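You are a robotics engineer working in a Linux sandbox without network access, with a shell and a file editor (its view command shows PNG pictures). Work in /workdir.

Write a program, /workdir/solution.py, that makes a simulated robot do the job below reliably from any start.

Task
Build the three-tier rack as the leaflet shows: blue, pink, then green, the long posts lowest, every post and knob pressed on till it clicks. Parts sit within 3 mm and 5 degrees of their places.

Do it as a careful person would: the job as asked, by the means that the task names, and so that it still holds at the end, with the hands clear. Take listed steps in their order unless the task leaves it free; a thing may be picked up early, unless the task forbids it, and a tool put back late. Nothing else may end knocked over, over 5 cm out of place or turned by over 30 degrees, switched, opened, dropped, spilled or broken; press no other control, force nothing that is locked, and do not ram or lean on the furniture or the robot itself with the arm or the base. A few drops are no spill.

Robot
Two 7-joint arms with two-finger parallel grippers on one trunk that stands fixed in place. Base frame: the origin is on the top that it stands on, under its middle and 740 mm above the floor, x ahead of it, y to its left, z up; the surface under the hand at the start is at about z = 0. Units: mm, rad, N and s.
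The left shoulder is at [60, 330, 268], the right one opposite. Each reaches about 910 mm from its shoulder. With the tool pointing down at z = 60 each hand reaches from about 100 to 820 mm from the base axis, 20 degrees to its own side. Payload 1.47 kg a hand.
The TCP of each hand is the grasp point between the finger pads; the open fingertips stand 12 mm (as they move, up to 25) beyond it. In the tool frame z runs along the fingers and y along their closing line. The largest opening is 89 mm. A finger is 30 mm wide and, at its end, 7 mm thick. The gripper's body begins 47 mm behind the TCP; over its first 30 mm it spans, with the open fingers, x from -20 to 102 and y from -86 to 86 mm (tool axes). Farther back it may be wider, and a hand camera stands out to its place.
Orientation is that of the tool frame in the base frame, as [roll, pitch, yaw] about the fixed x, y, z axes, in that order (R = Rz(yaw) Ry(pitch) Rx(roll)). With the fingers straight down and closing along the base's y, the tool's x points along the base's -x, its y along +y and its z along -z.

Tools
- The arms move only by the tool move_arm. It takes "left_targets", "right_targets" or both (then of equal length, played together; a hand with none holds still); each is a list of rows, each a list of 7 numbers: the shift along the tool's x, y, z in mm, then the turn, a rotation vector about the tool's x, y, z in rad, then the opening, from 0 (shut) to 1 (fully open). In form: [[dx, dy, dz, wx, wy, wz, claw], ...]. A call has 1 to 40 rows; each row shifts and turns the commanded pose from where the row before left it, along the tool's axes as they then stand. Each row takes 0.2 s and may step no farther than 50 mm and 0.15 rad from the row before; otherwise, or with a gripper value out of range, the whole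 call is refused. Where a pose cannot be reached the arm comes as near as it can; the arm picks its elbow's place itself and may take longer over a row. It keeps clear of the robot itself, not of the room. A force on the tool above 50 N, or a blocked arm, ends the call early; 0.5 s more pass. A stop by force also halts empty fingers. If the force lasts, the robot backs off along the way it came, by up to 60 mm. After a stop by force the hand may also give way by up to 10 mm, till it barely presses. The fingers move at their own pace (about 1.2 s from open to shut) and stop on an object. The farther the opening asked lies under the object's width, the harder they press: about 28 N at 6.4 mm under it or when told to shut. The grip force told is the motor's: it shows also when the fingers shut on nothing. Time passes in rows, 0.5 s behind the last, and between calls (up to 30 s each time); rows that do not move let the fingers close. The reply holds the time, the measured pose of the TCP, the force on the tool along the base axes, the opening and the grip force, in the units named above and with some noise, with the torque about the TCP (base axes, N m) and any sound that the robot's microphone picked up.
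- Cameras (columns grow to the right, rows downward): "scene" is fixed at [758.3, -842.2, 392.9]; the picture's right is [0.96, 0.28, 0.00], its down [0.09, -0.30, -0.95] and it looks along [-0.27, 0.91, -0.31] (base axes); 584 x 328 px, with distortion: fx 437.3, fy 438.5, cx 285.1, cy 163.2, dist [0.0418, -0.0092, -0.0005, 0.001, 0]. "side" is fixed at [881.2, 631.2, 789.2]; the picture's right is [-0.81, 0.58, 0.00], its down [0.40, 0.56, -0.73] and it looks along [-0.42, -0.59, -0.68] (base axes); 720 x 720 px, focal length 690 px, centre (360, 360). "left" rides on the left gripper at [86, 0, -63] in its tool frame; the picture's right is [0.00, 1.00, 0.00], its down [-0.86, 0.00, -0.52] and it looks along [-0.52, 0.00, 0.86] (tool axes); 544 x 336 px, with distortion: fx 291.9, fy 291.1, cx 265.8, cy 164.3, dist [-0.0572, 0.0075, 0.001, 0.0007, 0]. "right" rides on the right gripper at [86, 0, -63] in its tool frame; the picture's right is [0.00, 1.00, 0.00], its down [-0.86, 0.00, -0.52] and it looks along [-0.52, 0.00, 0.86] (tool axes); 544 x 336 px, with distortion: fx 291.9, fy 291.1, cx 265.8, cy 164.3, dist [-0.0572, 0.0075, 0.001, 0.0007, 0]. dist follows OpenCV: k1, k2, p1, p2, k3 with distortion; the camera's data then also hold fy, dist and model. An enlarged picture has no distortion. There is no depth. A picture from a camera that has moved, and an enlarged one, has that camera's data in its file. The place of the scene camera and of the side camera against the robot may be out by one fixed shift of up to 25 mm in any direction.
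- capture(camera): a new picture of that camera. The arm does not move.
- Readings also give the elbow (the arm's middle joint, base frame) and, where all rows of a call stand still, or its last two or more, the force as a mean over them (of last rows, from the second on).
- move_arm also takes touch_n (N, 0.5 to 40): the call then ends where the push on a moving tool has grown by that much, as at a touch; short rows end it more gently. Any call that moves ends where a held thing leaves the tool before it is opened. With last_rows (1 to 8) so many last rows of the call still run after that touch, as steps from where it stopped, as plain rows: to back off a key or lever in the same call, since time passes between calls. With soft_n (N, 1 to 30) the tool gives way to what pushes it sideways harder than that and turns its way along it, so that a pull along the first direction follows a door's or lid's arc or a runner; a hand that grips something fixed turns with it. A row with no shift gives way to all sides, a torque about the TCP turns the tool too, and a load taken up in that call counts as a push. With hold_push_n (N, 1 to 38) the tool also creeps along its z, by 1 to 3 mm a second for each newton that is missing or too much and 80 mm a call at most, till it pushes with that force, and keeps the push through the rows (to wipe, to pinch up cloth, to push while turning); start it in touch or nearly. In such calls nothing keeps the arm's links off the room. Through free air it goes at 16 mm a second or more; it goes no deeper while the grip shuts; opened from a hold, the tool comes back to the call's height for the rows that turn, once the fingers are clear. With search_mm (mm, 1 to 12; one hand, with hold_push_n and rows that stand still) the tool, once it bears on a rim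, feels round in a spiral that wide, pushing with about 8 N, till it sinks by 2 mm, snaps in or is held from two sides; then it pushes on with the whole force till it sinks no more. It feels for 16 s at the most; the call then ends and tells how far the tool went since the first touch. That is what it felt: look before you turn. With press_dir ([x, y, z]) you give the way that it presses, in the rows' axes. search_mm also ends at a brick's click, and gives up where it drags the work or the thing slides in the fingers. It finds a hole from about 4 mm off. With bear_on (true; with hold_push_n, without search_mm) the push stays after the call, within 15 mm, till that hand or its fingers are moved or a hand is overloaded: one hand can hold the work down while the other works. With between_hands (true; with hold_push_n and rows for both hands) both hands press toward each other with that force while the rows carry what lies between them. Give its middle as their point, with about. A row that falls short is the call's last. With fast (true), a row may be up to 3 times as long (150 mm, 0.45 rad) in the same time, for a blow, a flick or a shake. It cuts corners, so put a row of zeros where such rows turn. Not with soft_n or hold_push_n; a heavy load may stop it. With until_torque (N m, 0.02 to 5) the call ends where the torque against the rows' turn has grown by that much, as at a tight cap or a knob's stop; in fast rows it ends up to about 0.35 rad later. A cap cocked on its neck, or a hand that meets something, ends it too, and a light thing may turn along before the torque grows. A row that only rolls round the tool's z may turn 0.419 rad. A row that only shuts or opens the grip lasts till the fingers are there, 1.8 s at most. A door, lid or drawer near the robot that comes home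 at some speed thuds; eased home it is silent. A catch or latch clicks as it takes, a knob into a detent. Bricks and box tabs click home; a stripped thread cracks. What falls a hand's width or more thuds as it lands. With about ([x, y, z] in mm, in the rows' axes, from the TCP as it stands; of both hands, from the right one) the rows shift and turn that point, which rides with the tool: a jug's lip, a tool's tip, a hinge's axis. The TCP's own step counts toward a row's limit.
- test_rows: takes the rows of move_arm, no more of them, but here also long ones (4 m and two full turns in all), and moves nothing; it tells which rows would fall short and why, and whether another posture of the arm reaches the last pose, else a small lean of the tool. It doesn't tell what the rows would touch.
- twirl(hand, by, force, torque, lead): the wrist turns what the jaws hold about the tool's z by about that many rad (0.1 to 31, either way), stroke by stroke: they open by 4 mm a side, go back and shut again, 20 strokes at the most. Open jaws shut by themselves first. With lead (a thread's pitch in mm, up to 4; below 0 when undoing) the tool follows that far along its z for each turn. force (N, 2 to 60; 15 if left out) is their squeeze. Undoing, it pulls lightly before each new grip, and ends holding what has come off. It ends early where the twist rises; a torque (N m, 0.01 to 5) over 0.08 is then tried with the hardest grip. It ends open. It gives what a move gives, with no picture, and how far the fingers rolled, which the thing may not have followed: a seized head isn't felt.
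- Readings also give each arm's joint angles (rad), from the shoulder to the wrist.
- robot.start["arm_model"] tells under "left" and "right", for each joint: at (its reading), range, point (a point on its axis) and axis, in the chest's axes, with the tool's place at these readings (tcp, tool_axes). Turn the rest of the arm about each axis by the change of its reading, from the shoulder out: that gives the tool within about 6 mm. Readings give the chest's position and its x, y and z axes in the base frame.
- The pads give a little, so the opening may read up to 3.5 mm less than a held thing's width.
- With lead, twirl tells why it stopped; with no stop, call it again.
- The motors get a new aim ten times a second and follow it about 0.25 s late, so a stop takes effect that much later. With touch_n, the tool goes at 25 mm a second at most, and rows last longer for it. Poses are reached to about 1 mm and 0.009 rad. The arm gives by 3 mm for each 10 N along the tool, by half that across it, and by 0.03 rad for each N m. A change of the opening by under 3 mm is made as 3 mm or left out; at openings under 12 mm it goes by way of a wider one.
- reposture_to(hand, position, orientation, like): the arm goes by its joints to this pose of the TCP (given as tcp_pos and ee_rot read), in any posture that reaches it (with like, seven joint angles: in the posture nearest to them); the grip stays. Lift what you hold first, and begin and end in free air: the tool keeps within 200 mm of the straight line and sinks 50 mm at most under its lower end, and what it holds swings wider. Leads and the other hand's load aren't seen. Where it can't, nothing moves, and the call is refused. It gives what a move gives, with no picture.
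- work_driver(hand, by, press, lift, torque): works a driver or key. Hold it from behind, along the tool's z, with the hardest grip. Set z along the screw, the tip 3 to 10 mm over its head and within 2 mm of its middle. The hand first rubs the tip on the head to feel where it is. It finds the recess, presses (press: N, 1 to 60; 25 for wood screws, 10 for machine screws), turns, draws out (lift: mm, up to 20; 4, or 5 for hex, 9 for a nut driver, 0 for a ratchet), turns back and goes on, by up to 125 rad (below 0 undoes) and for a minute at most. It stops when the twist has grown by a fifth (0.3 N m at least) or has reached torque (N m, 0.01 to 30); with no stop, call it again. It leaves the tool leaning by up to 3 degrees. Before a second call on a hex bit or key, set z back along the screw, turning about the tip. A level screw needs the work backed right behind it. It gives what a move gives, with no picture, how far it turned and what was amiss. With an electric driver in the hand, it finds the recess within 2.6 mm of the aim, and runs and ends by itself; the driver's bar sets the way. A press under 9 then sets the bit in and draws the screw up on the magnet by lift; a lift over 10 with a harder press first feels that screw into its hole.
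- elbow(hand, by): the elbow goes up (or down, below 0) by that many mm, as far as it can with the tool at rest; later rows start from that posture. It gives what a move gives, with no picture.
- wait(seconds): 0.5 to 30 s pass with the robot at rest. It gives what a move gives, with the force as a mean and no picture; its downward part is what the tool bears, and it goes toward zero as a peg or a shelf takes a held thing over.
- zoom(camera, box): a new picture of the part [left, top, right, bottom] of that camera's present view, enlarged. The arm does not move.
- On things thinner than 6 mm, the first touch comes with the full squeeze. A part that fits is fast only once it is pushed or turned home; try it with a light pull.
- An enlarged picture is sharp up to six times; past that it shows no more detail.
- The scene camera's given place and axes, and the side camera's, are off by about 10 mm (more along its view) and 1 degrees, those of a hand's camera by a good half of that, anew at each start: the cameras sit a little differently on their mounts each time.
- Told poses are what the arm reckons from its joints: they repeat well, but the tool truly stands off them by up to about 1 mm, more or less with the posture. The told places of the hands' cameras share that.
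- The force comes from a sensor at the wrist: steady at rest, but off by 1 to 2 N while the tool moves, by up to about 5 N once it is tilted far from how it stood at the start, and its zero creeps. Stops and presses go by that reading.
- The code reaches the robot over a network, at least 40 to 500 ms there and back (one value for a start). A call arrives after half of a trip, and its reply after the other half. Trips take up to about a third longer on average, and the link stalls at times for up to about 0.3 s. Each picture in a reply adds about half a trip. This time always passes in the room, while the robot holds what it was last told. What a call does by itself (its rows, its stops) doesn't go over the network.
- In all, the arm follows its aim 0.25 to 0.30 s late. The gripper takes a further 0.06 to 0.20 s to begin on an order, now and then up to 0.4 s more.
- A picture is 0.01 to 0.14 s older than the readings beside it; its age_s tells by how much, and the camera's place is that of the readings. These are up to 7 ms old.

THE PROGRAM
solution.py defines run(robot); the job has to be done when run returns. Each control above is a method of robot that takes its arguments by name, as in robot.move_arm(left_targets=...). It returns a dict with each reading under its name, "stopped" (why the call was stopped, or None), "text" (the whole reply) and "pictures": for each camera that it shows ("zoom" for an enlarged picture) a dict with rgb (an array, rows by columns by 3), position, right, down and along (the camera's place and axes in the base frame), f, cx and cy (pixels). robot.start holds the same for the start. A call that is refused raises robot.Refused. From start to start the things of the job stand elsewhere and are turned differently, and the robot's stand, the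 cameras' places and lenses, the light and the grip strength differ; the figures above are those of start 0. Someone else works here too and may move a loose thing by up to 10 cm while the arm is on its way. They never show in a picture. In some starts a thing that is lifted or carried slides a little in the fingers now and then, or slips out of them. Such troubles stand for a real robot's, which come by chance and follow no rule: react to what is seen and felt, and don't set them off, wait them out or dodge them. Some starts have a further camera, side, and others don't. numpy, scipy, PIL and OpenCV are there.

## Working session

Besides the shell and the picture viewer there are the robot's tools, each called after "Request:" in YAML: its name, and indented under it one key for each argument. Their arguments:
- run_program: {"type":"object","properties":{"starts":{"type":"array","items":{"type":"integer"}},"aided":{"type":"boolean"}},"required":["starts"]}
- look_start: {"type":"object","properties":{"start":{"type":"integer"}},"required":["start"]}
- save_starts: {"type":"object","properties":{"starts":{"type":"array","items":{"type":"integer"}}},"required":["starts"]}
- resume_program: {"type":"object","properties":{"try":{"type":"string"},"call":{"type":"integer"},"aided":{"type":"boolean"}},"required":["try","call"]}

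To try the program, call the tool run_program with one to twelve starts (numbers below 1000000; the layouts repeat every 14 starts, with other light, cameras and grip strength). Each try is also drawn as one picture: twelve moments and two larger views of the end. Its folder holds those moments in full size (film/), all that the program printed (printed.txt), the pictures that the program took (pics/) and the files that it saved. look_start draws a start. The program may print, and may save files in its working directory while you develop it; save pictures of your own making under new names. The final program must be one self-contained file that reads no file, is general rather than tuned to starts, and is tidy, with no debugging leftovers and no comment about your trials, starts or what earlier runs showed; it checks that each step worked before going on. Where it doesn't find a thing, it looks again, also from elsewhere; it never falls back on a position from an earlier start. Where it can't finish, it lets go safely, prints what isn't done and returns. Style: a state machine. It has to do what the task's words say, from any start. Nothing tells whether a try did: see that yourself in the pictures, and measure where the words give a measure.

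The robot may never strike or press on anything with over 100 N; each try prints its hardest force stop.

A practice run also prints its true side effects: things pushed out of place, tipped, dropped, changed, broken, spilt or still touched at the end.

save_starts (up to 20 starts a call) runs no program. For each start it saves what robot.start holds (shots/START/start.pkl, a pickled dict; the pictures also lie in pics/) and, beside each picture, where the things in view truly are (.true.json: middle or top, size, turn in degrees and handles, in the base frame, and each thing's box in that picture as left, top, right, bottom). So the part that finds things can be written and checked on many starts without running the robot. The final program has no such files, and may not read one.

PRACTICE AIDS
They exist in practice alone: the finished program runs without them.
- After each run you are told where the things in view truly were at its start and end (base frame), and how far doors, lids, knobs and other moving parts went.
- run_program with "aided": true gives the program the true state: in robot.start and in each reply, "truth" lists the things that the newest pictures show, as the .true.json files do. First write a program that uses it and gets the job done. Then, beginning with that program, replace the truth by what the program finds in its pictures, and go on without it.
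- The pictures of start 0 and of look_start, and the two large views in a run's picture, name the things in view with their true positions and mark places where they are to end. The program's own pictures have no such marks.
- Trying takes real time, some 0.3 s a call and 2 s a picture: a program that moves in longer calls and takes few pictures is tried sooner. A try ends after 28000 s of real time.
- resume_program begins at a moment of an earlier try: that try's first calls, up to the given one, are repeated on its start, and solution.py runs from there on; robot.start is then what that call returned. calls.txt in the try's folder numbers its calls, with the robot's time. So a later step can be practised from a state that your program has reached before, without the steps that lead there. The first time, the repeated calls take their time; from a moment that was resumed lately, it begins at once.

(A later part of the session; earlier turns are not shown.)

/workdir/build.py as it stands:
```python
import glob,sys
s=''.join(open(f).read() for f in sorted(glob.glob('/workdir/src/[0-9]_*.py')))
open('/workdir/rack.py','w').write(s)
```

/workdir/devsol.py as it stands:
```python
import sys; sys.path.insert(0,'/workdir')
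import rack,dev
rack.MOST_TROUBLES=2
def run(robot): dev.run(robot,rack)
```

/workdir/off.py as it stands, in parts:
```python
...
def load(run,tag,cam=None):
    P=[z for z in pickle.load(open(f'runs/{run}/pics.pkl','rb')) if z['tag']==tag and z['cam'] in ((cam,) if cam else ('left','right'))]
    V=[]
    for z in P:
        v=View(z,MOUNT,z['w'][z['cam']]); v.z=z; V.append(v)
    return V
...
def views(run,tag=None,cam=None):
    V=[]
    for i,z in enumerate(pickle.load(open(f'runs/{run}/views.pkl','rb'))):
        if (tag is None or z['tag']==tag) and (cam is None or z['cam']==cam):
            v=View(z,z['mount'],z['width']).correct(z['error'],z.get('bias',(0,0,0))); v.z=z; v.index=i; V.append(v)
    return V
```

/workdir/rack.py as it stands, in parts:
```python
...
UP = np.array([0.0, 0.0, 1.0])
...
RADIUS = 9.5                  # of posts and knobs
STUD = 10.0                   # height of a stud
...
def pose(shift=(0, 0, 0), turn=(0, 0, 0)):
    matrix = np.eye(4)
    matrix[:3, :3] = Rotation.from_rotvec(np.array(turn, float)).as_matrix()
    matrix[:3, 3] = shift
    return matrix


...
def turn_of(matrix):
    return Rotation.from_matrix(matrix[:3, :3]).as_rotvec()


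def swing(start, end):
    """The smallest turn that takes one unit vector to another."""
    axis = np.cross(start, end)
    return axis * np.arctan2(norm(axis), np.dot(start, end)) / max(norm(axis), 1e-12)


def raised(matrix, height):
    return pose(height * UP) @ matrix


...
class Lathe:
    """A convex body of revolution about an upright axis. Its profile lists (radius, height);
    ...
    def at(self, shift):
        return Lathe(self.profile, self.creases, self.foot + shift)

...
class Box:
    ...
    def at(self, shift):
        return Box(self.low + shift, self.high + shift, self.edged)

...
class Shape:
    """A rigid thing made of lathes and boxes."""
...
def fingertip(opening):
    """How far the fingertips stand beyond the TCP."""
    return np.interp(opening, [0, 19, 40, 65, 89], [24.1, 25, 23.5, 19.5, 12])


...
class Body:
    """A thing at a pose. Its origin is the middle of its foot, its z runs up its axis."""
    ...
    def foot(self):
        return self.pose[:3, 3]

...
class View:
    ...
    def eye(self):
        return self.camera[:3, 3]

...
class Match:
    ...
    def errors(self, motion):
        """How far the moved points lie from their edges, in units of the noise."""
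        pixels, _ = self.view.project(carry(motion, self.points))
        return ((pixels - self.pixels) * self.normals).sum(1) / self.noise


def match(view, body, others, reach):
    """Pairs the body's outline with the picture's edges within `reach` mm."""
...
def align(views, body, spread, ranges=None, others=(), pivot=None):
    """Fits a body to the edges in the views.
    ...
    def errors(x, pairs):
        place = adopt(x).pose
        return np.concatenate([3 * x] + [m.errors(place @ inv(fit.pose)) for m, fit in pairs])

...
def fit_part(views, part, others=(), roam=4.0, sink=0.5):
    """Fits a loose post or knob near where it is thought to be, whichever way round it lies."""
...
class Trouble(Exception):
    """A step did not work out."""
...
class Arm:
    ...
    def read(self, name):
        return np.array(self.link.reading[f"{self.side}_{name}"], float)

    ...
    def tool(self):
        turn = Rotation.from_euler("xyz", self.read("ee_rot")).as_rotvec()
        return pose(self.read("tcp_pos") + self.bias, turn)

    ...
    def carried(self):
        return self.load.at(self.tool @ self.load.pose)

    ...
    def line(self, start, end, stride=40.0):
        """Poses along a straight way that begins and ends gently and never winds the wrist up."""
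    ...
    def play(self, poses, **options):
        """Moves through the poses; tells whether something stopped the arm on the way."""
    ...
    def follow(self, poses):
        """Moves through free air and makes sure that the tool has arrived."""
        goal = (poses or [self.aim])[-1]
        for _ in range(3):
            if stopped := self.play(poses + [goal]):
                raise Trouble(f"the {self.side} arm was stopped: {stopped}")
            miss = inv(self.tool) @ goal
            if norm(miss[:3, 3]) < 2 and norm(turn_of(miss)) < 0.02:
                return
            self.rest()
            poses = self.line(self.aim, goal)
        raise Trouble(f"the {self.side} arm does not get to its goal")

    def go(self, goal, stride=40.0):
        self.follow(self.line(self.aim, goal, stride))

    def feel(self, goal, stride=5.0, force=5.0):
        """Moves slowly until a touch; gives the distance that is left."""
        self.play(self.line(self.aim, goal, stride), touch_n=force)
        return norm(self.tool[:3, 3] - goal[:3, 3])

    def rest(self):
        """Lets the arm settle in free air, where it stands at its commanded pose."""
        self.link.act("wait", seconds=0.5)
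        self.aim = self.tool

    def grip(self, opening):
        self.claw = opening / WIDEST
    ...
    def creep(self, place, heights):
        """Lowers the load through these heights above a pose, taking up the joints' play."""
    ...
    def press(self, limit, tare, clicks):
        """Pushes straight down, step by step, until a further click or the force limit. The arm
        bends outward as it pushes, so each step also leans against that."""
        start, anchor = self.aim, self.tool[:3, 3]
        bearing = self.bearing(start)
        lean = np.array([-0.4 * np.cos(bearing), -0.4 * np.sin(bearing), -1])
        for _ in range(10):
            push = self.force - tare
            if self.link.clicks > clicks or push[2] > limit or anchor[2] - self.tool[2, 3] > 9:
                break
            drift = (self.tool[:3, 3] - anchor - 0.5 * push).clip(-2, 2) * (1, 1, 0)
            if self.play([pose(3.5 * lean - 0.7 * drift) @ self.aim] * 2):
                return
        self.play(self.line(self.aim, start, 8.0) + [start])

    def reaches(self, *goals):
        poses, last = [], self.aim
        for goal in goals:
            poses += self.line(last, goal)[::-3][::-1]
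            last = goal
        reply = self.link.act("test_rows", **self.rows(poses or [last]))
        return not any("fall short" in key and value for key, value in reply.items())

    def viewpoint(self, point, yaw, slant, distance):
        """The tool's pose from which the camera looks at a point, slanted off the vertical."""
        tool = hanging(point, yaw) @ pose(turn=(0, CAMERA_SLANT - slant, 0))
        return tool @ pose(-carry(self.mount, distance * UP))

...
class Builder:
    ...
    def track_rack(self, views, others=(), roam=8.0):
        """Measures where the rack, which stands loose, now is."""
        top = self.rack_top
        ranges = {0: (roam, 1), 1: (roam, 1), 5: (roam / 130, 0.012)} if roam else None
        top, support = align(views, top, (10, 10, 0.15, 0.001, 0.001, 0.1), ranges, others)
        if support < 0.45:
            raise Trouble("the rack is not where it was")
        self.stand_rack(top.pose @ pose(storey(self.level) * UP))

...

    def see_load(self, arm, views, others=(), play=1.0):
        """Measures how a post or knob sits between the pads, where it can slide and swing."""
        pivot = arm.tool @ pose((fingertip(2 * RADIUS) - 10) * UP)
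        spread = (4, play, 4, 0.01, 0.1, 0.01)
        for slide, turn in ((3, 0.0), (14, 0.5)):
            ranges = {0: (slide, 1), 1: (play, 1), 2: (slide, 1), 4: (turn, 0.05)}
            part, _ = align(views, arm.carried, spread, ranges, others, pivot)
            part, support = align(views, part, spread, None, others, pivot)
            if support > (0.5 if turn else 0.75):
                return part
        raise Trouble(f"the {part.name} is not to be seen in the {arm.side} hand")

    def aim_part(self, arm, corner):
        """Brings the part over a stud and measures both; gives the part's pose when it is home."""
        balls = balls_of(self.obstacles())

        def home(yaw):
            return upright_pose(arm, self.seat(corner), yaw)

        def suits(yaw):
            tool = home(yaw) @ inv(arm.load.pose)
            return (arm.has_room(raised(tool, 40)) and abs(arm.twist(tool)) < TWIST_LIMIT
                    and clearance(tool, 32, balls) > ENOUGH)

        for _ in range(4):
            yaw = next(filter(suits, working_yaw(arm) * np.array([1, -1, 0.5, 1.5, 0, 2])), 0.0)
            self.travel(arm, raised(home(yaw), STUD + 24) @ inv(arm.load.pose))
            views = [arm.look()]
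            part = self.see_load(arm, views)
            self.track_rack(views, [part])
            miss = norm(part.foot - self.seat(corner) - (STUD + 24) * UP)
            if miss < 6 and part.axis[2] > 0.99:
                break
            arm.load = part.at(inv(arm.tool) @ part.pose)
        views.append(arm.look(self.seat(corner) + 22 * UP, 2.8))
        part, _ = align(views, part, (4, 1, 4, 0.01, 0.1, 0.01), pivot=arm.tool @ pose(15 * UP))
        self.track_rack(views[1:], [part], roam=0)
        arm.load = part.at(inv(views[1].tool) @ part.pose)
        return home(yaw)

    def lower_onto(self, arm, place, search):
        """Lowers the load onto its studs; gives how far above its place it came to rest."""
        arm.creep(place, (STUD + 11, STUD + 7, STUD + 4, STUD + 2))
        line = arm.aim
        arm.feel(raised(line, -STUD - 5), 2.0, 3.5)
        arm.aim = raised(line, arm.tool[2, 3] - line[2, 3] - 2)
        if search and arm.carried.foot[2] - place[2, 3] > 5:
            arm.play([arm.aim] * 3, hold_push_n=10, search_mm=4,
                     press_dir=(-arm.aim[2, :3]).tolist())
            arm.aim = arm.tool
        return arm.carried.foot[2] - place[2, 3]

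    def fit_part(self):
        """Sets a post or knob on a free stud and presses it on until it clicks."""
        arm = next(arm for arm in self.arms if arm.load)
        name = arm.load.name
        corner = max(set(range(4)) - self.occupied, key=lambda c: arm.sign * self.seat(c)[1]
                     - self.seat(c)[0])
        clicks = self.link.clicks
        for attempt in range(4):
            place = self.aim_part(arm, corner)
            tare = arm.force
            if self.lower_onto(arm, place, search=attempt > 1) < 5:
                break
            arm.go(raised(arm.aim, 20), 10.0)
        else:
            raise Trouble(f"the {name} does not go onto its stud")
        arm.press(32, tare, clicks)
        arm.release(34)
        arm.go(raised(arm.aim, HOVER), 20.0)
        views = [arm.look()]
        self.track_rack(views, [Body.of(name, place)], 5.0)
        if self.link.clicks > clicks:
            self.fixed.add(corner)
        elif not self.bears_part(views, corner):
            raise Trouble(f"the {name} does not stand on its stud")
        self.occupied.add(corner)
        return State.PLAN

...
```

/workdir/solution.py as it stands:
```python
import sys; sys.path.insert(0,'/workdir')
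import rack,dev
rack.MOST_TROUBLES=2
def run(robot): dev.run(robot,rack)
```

View /workdir/v/a.png

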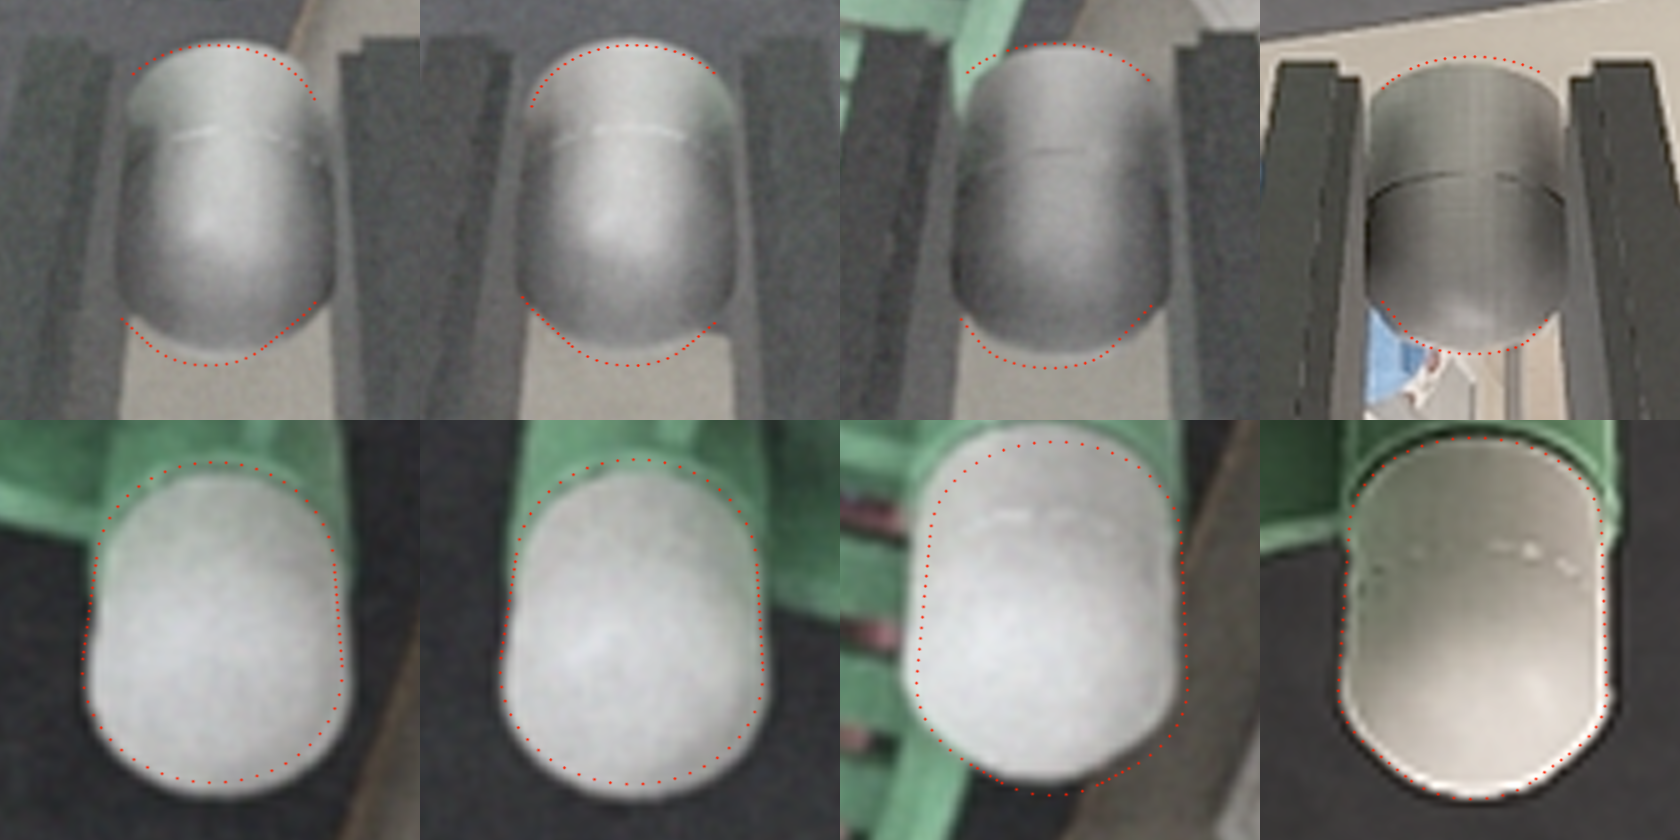

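```bash
cd /workdir && cat > t8.py <<'EOF'
from off import *
import rack
run='010_start49'; V=views(run); F=pickle.load(open(f'runs/{run}/fits.pkl','rb'))
cases=[]
for i in (95,102,109,132): f=F[i]; cases.append(('hand',[V[f['views'][0]]],f['body']))
for i in (94,98,106,110): cases.append(('seat',[V[i]],[f for f in F if f['views']==[i]][0]['others'][0]))
for f in F:
    if f['who']=='fit_part<pick' and f['body'].name=='knob': cases.append(('hover',[V[f['views'][0]]],f['result']))
def ev(prof,show=False):
    sh=Shape([Lathe(prof,(0,))]); out=[]
    for k,vs,b in cases:
        b=Body('knob',b.pose,sh)
        r,s=align(vs,b,(1.5,1.5,.3,.003,.003,.01),{0:(2,1),1:(2,1)})
        e=np.concatenate([match(v,r,(),0.7).errors(np.eye(4)) for v in vs])
        out.append(np.mean(np.minimum(e**2,9)))
        if show: print(k,round(s,2),r.foot-b.foot,round(out[-1],2))
    return np.mean(out),np.mean(out[:4])
res=[]
for ch in (0.01,0.7):
  for h1 in (15,16,17,18,19):
    for rt in (4,4.75,5.5,6.25,7):
        res.append((*ev([(5.6,0),(9.5-ch,0),(9.5,ch),(9.5,h1),(rt,22)]),ch,h1,rt))
for r in sorted(res)[:8]: print(np.array(r))
_,_,ch,h1,rt=sorted(res)[0]; ev([(5.6,0),(9.5-ch,0),(9.5,ch),(9.5,h1),(rt,22)],1)
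print(ev([(5.6, 0), (8.8, 0), (RADIUS, 0.7), (RADIUS, 17), (5.5, 22)]))
EOF
python3 t8.py
```

```text
[ 0.81  1.71  0.7  17.    5.5 ]
[ 0.87  1.75  0.01 17.    5.5 ]
[ 0.88  1.68  0.01 17.    4.75]
[ 0.94  1.47  0.01 17.    4.  ]
[ 0.98  1.99  0.7  17.    6.25]
[ 1.05  1.64  0.7  18.    4.75]
[ 1.05  1.74  0.7  17.    4.75]
[ 1.05  1.64  0.7  18.    4.  ]
hand 0.85 [-1.24 -0.54 -0.02] 1.39
hand 0.7 [ 0.4  -0.41 -0.04] 2.41
hand 0.76 [-1.05  0.01 -0.03] 1.58
hand 0.85 [-0.86 -0.84  0.08] 1.46
seat 0.93 [-0.78  0.91  0.06] 0.72
seat 0.93 [-0.51  0.96  0.06] 0.7
seat 1.0 [ 1.21 -1.1  -0.03] 0.3
seat 0.94 [ 0.17 -0.18  0.03] 0.76
hover 1.0 [ 0.02 -0.01  0.03] 0.14
hover 1.0 [ 0.   -0.03  0.04] 0.05
hover 1.0 [ 0.03 -0.01  0.06] 0.09
hover 1.0 [ 0.04 -0.04  0.07] 0.24
hover 0.98 [ 0.02 -0.08  0.09] 0.75
(np.float64(0.8142826487612788), np.float64(1.709615205579537))
```

```bash
cd /workdir && L=runs/010_start49/log.txt; f(){ sed -n "$1" $L | sed -e 's/ q \[.*\] e [0-9.]*//' -e "s/{'stopped.*/STOP/" -e 's/  */ /g' | grep -v "^ view" | cut -c1-190; echo; }; n=$(grep -n "^LOWER long" $L | sed -n 2p | cut -d: -f1); f "$((n-3)),$((n+13))p";  n=$(grep -n "^LOWER pink" $L | cut -d: -f1); f "$((n-3)),$((n+40))p"; grep -o "'stopped.*" $L | head -1
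```

```text
 t178.8 r creep<lower_onto<g 2 [467.3, -48.7, 126.8] [3.122, 0.002, 1.3] F [0.1, -0.2, -0.3] w 18.8 28.2 
 t180.1 r creep<lower_onto<g 2 [466.3, -48.9, 124.7] [3.122, 0.0, 1.3] F [0.1, -0.1, -0.4] w 18.8 28.0 
 t182.6 r feel<lower_onto<g 9 {'touch_n': 3.5} [466.6, -48.8, 113.5] [3.122, 0.0, 1.3] F [0.1, 0.0, 0.2] w 18.8 28.2 STOP
LOWER long post 1.4 off [-0.26 0.2 1.42] F [0.1 0. 0.2]
 t184.0 r press<fit_part<g 2 [466.7, -48.8, 113.4] [3.121, -0.004, 1.3] F [-0.5, 0.4, 4.5] w 18.8 28.5 
 t185.3 r press<fit_part<g 2 [466.4, -48.9, 113.3] [3.117, -0.005, 1.3] F [-0.6, -0.6, 10.6] w 18.8 27.9 
 t186.6 r press<fit_part<g 2 [466.1, -48.8, 113.2] [3.113, -0.005, 1.3] F [-0.9, -1.2, 15.0] w 18.8 28.0 
 t187.9 r press<fit_part<g 2 [465.9, -49.1, 113.2] [3.114, -0.009, 1.3] F [-2.1, -1.3, 21.2] w 18.8 27.5 
 t189.2 r press<fit_part<g 2 [465.4, -49.3, 113.1] [3.109, -0.016, 1.301] F [-1.8, -0.6, 24.5] w 18.8 28.2 
 t190.6 r press<fit_part<g 2 [466.5, -48.9, 111.6] [3.112, -0.017, 1.302] F [-1.2, -1.0, 29.1] w 19.2 27.6 {'heard': 'snap'}
 t192.5 r press<fit_part<g 5 [466.6, -48.6, 112.5] [3.122, 0.0, 1.301] F [-0.1, -0.4, -0.6] w 18.8 28.3 
 t194.0 r grip<release<fit_part 1 [466.7, -48.7, 113.7] [3.122, 0.0, 1.301] F [0.0, -0.2, -0.2] w 33.6 0.0 
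 t195.9 r follow<go<fit_part 5 [466.2, -49.4, 168.3] [3.122, 0.0, 1.301] F [0.1, -0.2, -0.2] w 33.6 0.0 
 fit21 track_rack<fit_part rack [27] s 0.93 foot [410.49 42.5 12.15] d [ 0.53 -0.18 0.02] turn [-0.01 0. -0.39] axis [ 0.01 0.01 100. ]
== PLAN 
== PICK ('right', 'long post', array([ 560.6 , -225.46, 11.5 ]), 'merit 18.0', 34.0, 'FIT_PART')

 t332.4 l creep<lower_onto<g 2 [467.2, 41.4, 154.9] [-3.129, -0.005, 1.567] F [0.5, 1.0, -0.6] w 2.9 25.3 
 t333.7 l creep<lower_onto<g 2 [466.9, 42.6, 153.0] [-3.13, -0.004, 1.569] F [0.3, 0.5, -0.9] w 2.9 24.9 
 t336.4 l feel<lower_onto<g 9 {'touch_n': 3.5} [467.3, 42.5, 140.8] [-3.13, -0.002, 1.569] F [0.4, 0.7, 0.5] w 2.9 25.5 STOP
LOWER pink 0.0 off [0.04 0.57 0. ] F [0.4 0.7 0.5]
 t337.7 l press<fit_tier<g 2 [467.0, 42.5, 140.7] [-3.133, -0.001, 1.569] F [1.2, 0.5, 4.7] w 2.9 25.4 
 t339.1 l press<fit_tier<g 2 [466.9, 42.5, 140.7] [-3.136, -0.002, 1.569] F [1.5, 0.3, 8.9] w 2.9 25.3 
 t340.4 l press<fit_tier<g 2 [467.0, 42.4, 140.8] [-3.129, -0.002, 1.567] F [0.4, 0.9, 0.7] w 2.9 25.3 
 t341.7 l grip<release<fit_tier 1 [467.0, 42.4, 140.8] [-3.129, -0.002, 1.576] F [0.4, 0.9, 0.6] w 19.9 0.0 
 t343.6 l follow<go<fit_tier 5 [466.6, 42.0, 195.7] [-3.129, -0.002, 1.578] F [0.3, 0.6, 0.2] w 19.9 0.2 
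 t345.0 r rest<follow<go<fit_tier 0 {'seconds': 0.5} [410.3, -127.0, 353.6] [3.14, 0.239, -1.567] F [0.0, -0.5, 0.0] w 88.8 0.0 
 t346.3 l follow<go<fit_tier 2 [467.2, 43.4, 193.7] [-3.13, -0.002, 1.567] F [0.4, 1.0, 0.4] w 19.9 0.1 
 t350.6 l follow<travel<park 17 [470.4, 469.9, 321.4] [-3.14, -0.007, -0.002] F [0.3, 0.9, 0.3] w 19.9 0.0 
 fit41 fit_tier<g pink [47] s 0.91 foot [410.72 41.99 107.98] d [0.08 0.29 0.08] turn [-0.09 -0.12 -0.02] axis [ -0.21 0.16 100. ]
== PLAN 
== PICK ('left', 'short post', array([593.54, 127.84, 21.47]), 'merit 17.8', 34.0, 'HAND_OVER')
 t355.7 r follow<travel<park 17 [471.9, -470.1, 319.9] [-3.135, 0.0, 0.003] F [-0.1, -0.4, 0.1] w 88.8 0.1 
 t359.4 l follow<travel<pick 14 [594.3, 127.4, 95.3] [-3.135, -0.003, -1.124] F [0.0, 0.9, 0.3] w 34.0 0.1 
 fit42 fit_part<pick short post [48] s 0.96 foot [594.68 128.3 21.85] d [1.14 0.46 0.37] turn [-0.56 -0.27 0.07] axis [-43.75 89.92 0.06]
 fit43 fit_part<pick short post [48] s 0.85 foot [572.76 173.33 21.95] d [ 1.04 0.51 -0.1 ] turn [-0.22 -0.11 0.12] axis [ 43.83 -89.88 -0.73]
 t361.6 l follow<travel<pick 3 [595.1, 128.7, 76.4] [-3.138, 0.002, -1.122] F [0.3, 0.8, 0.6] w 34.0 0.0 
 t364.4 l feel<pick<g 9 {'touch_n': 5.0} [595.8, 129.1, 40.9] [-3.14, 0.002, -1.122] F [0.4, 1.1, 0.3] w 34.0 0.2 
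 t366.1 l grip<take<pick 1 [595.8, 129.0, 41.0] [-3.138, 0.002, -1.122] F [0.4, 0.9, 0.6] w 18.8 27.9 
 t368.0 l follow<go<pick 5 [595.2, 129.0, 76.9] [-3.14, 0.002, -1.122] F [0.3, 1.0, 0.2] w 18.8 27.8 
== HAND_OVER 
 t374.8 l follow<travel<hand_over 29 [449.6, 323.6, 137.5] [3.128, 0.785, 1.552] F [0.2, 0.8, 0.0] w 18.8 27.9 
 t376.2 r rest<follow<travel<hand_over 0 {'seconds': 0.5} [471.9, -470.0, 320.0] [-3.135, 0.0, 0.003] F [-0.2, -0.3, 0.0] w 88.8 0.1 
 t377.5 l follow<travel<hand_over 2 [448.7, 323.0, 136.3] [3.14, 0.787, 1.567] F [0.4, 0.7, 0.4] w 18.8 27.9 
 t382.6 r follow<travel<hand_over 21 [448.7, 234.3, 201.2] [-2.351, 0.005, 0.002] F [-0.3, -0.8, 0.0] w 39.6 0.0 
 t384.0 r rest<follow<travel<hand_over 0 {'seconds': 0.5} [448.7, 234.1, 201.2] [-2.351, 0.005, 0.002] F [-0.3, -0.8, 0.0] w 39.6 0.0 
 t385.3 r follow<travel<hand_over 2 [450.9, 233.9, 199.0] [-2.358, -0.005, 0.002] F [-0.3, -0.6, 0.1] w 39.6 0.0 
 fit44 see_load<hand_over short post [49] s 0.98 foot [449.26 308.7 122.85] d [-1.2 -1.16 0.18] turn [0.09 0.03 0.02] axis [ 0.2 -70.8 70.62]
 fit45 see_load<hand_over short post [49] s 0.98 foot [449.22 308.69 122.86] d [-0.04 -0.01 0.01] turn [-0.01 0.04 0.04] axis [ 0.29 -70.79 70.63]
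 t387.3 r follow<go<hand_over 2 [449.5, 245.6, 186.0] [-2.36, -0.002, 0.006] F [-0.3, -0.7, 0.1] w 39.6 0.0 
 t390.0 r feel<hand_over<g 9 {'touch_n': 5.0} [449.2, 271.6, 160.7] [-2.36, -0.004, 0.006] F [-0.2, -0.7, 0.1] w 39.6 0.0 
 t391.7 r grip<take<hand_over 1 [449.3, 271.5, 160.8] [-2.36, -0.002, 0.003] F [-0.3, -0.7, 0.2] w 18.8 27.3 
 t393.4 l grip<release<hand_over 1 [448.7, 323.1, 136.3] [3.138, 0.787, 1.567] F [0.4, 0.8, 0.2] w 35.5 0.1 
 t395.6 l follow<go<hand_over 6 [447.5, 372.1, 185.5] [3.14, 0.787, 1.569] F [0.4, 0.7, 0.4] w 35.5 0.2 
 t400.3 l follow<travel<park 19 [469.5, 468.9, 320.2] [-3.142, 0.0, 0.002] F [0.1, 0.8, 0.5] w 35.5 0.0 
== FIT_PART 
 t405.3 r follow<travel<aim_part 20 [354.1, -50.3, 221.5] [3.133, -0.002, 1.298] F [-0.3, -0.3, 0.0] w 18.8 28.2 

'stopped': "stopped in row 8 (right hand): the force on the tool changed by as much as was asked; the commanded pose now lies on the row's line, as far along as the tool got", 'stopped in row 8 (right hand)': "the force on the tool changed by as much as was asked; the commanded pose now lies on the row's line, as far along as the tool got"}
```

```bash
cd /workdir && cat > ed.py <<'EOF'
import glob
def sub(old,new):
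    hits=[p for p in sorted(glob.glob('/workdir/src/*.py')) if old in open(p).read()]
    assert len(hits)==1 and open(hits[0]).read().count(old)==1,(hits,old)
    s=open(hits[0]).read(); open(hits[0],'w').write(s.replace(old,new))
def cut(start,end,new):
    """replace from start up to (not incl.) end"""
    hits=[p for p in sorted(glob.glob('/workdir/src/*.py')) if start in open(p).read()]
    assert len(hits)==1 and open(hits[0]).read().count(start)==1,(hits,start)
    s=open(hits[0]).read(); i=s.index(start); j=s.index(end,i+1) if end else len(s)
    open(hits[0],'w').write(s[:i]+new+s[j:])
EOF
python3 - <<'EOF'
from ed import *
sub("if norm(miss[:3, 3]) < 2 and norm(turn_of(miss)) < 0.02:","if norm(miss[:3, 3]) < 4 and norm(turn_of(miss)) < 0.035:")
cut("    def feel(self","    def rest(self",'''    def feel(self, goal, stride=5.0, force=5.0):
        """Moves slowly and without turning until a touch; gives the distance that is left."""
        way = goal[:3, 3] - self.aim[:3, 3]
        way /= norm(way)
        if not self.play(self.line(self.aim, goal, stride), touch_n=force):
            return 0.0
        left = (goal[:3, 3] - self.tool[:3, 3]) @ way
        self.aim = pose(-left * way) @ goal
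        return left

''')
sub('''        self.play(self.line(self.aim, start, 8.0) + [start])
''','''        eased = raised(start, self.tool[2, 3] - anchor[2] - 1.5)
        self.play(self.line(self.aim, eased, 8.0) + [eased])
''')
cut("    def reaches(self","    def viewpoint(self","")
cut("    def see_load(self","    def aim_part(self",'''    def see_load(self, arm, views, others=(), play=1.0):
        """Measures how a post or knob sits between the pads, where it can slide and swing."""
        pivot = arm.tool @ pose((fingertip(2 * RADIUS) - 10) * UP)
        part, support = align(views, arm.carried, self.slack(arm, play),
                              {0: (3, 1), 1: (play, 1), 2: (play, 1)}, others, pivot)
        if support > (0.6 if part.name == "knob" else 0.75):
            return part
        spread = (4, play, 4, 0.01, 0.1, 0.01)
        ranges = {0: (14, 1), 1: (play, 1), 2: (14, 1), 4: (0.5, 0.05)}
        part, _ = align(views, arm.carried, spread, ranges, others, pivot)
        part, support = align(views, part, spread, None, others, pivot)
        if support < 0.5:
            raise Trouble(f"the {part.name} is not to be seen in the {arm.side} hand")
        return part

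    @staticmethod
    def slack(arm, play=1.0):
        """How far a view may shift the load. One view says little about how deep a knob sits."""
        depth = 0.3 if arm.load.name == "knob" else 2.0
        return (3, play, depth * play, 0.01, depth / 20, 0.01)

''')
sub('''        part, _ = align(views, part, (4, 1, 4, 0.01, 0.1, 0.01), pivot=arm.tool @ pose(15 * UP))
        self.track_rack(views[1:], [part], roam=0)
''','''        part, _ = align(views, part, self.slack(arm), pivot=arm.tool @ pose(15 * UP))
        self.track_rack(views[1:], [part], roam=0)
''')
sub('''        top, support = align(views, top, (10, 10, 0.15, 0.001, 0.001, 0.1), ranges, others)
''','''        spread = (10, 10, 0.15, 0.001, 0.001, 0.1 if roam else 0.001 * len(views))
        top, support = align(views, top, spread, ranges, others)
''')
cut("    def lower_onto(self","    def fit_part(self",'''    def lower_onto(self, arm, place, search):
        """Lowers the load onto its studs; gives how far above its place it came to rest."""
        arm.creep(place, (STUD + 11, STUD + 7, STUD + 4, STUD + 2))
        arm.feel(raised(arm.aim, -STUD - 7), 2.0, 3.5)
        if search and arm.carried.foot[2] - place[2, 3] > 5:
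            arm.play([arm.aim] * 3, hold_push_n=10, search_mm=4,
                     press_dir=(-arm.aim[2, :3]).tolist())
            arm.aim = arm.tool
        return arm.carried.foot[2] - place[2, 3]

''')
sub('''            if self.lower_onto(arm, place, search=attempt > 1) < 5:
                break
            arm.go(raised(arm.aim, 20), 10.0)
        else:
            raise Trouble(f"the {name} does not go onto its stud")''','''            height = self.lower_onto(arm, place, search=attempt > 1)
            if height < 5:
                break
            arm.load = arm.load.at(inv(arm.tool) @ raised(arm.carried.pose, STUD - height))
            arm.go(raised(arm.aim, 20), 10.0)
        else:
            raise Trouble(f"the {name} does not go onto its stud")''')
EOF
sed -i 's/MOST_TROUBLES=2/MOST_TROUBLES=4/' devsol.py && cp devsol.py solution.py && python3 build.py && python3 chk.py | grep -v "unused local"; df -h /workdir | tail -1
```

```text
unused globals set()
unknown attrs {'Refused', 'fun', 'start', 'x'}
unused attrs set()
long lines [639, 990, 1055, 1173, 1186, 1283, 1298, 1580] of 1585
/dev/vda        252G  2.1G   80G   3% /
```

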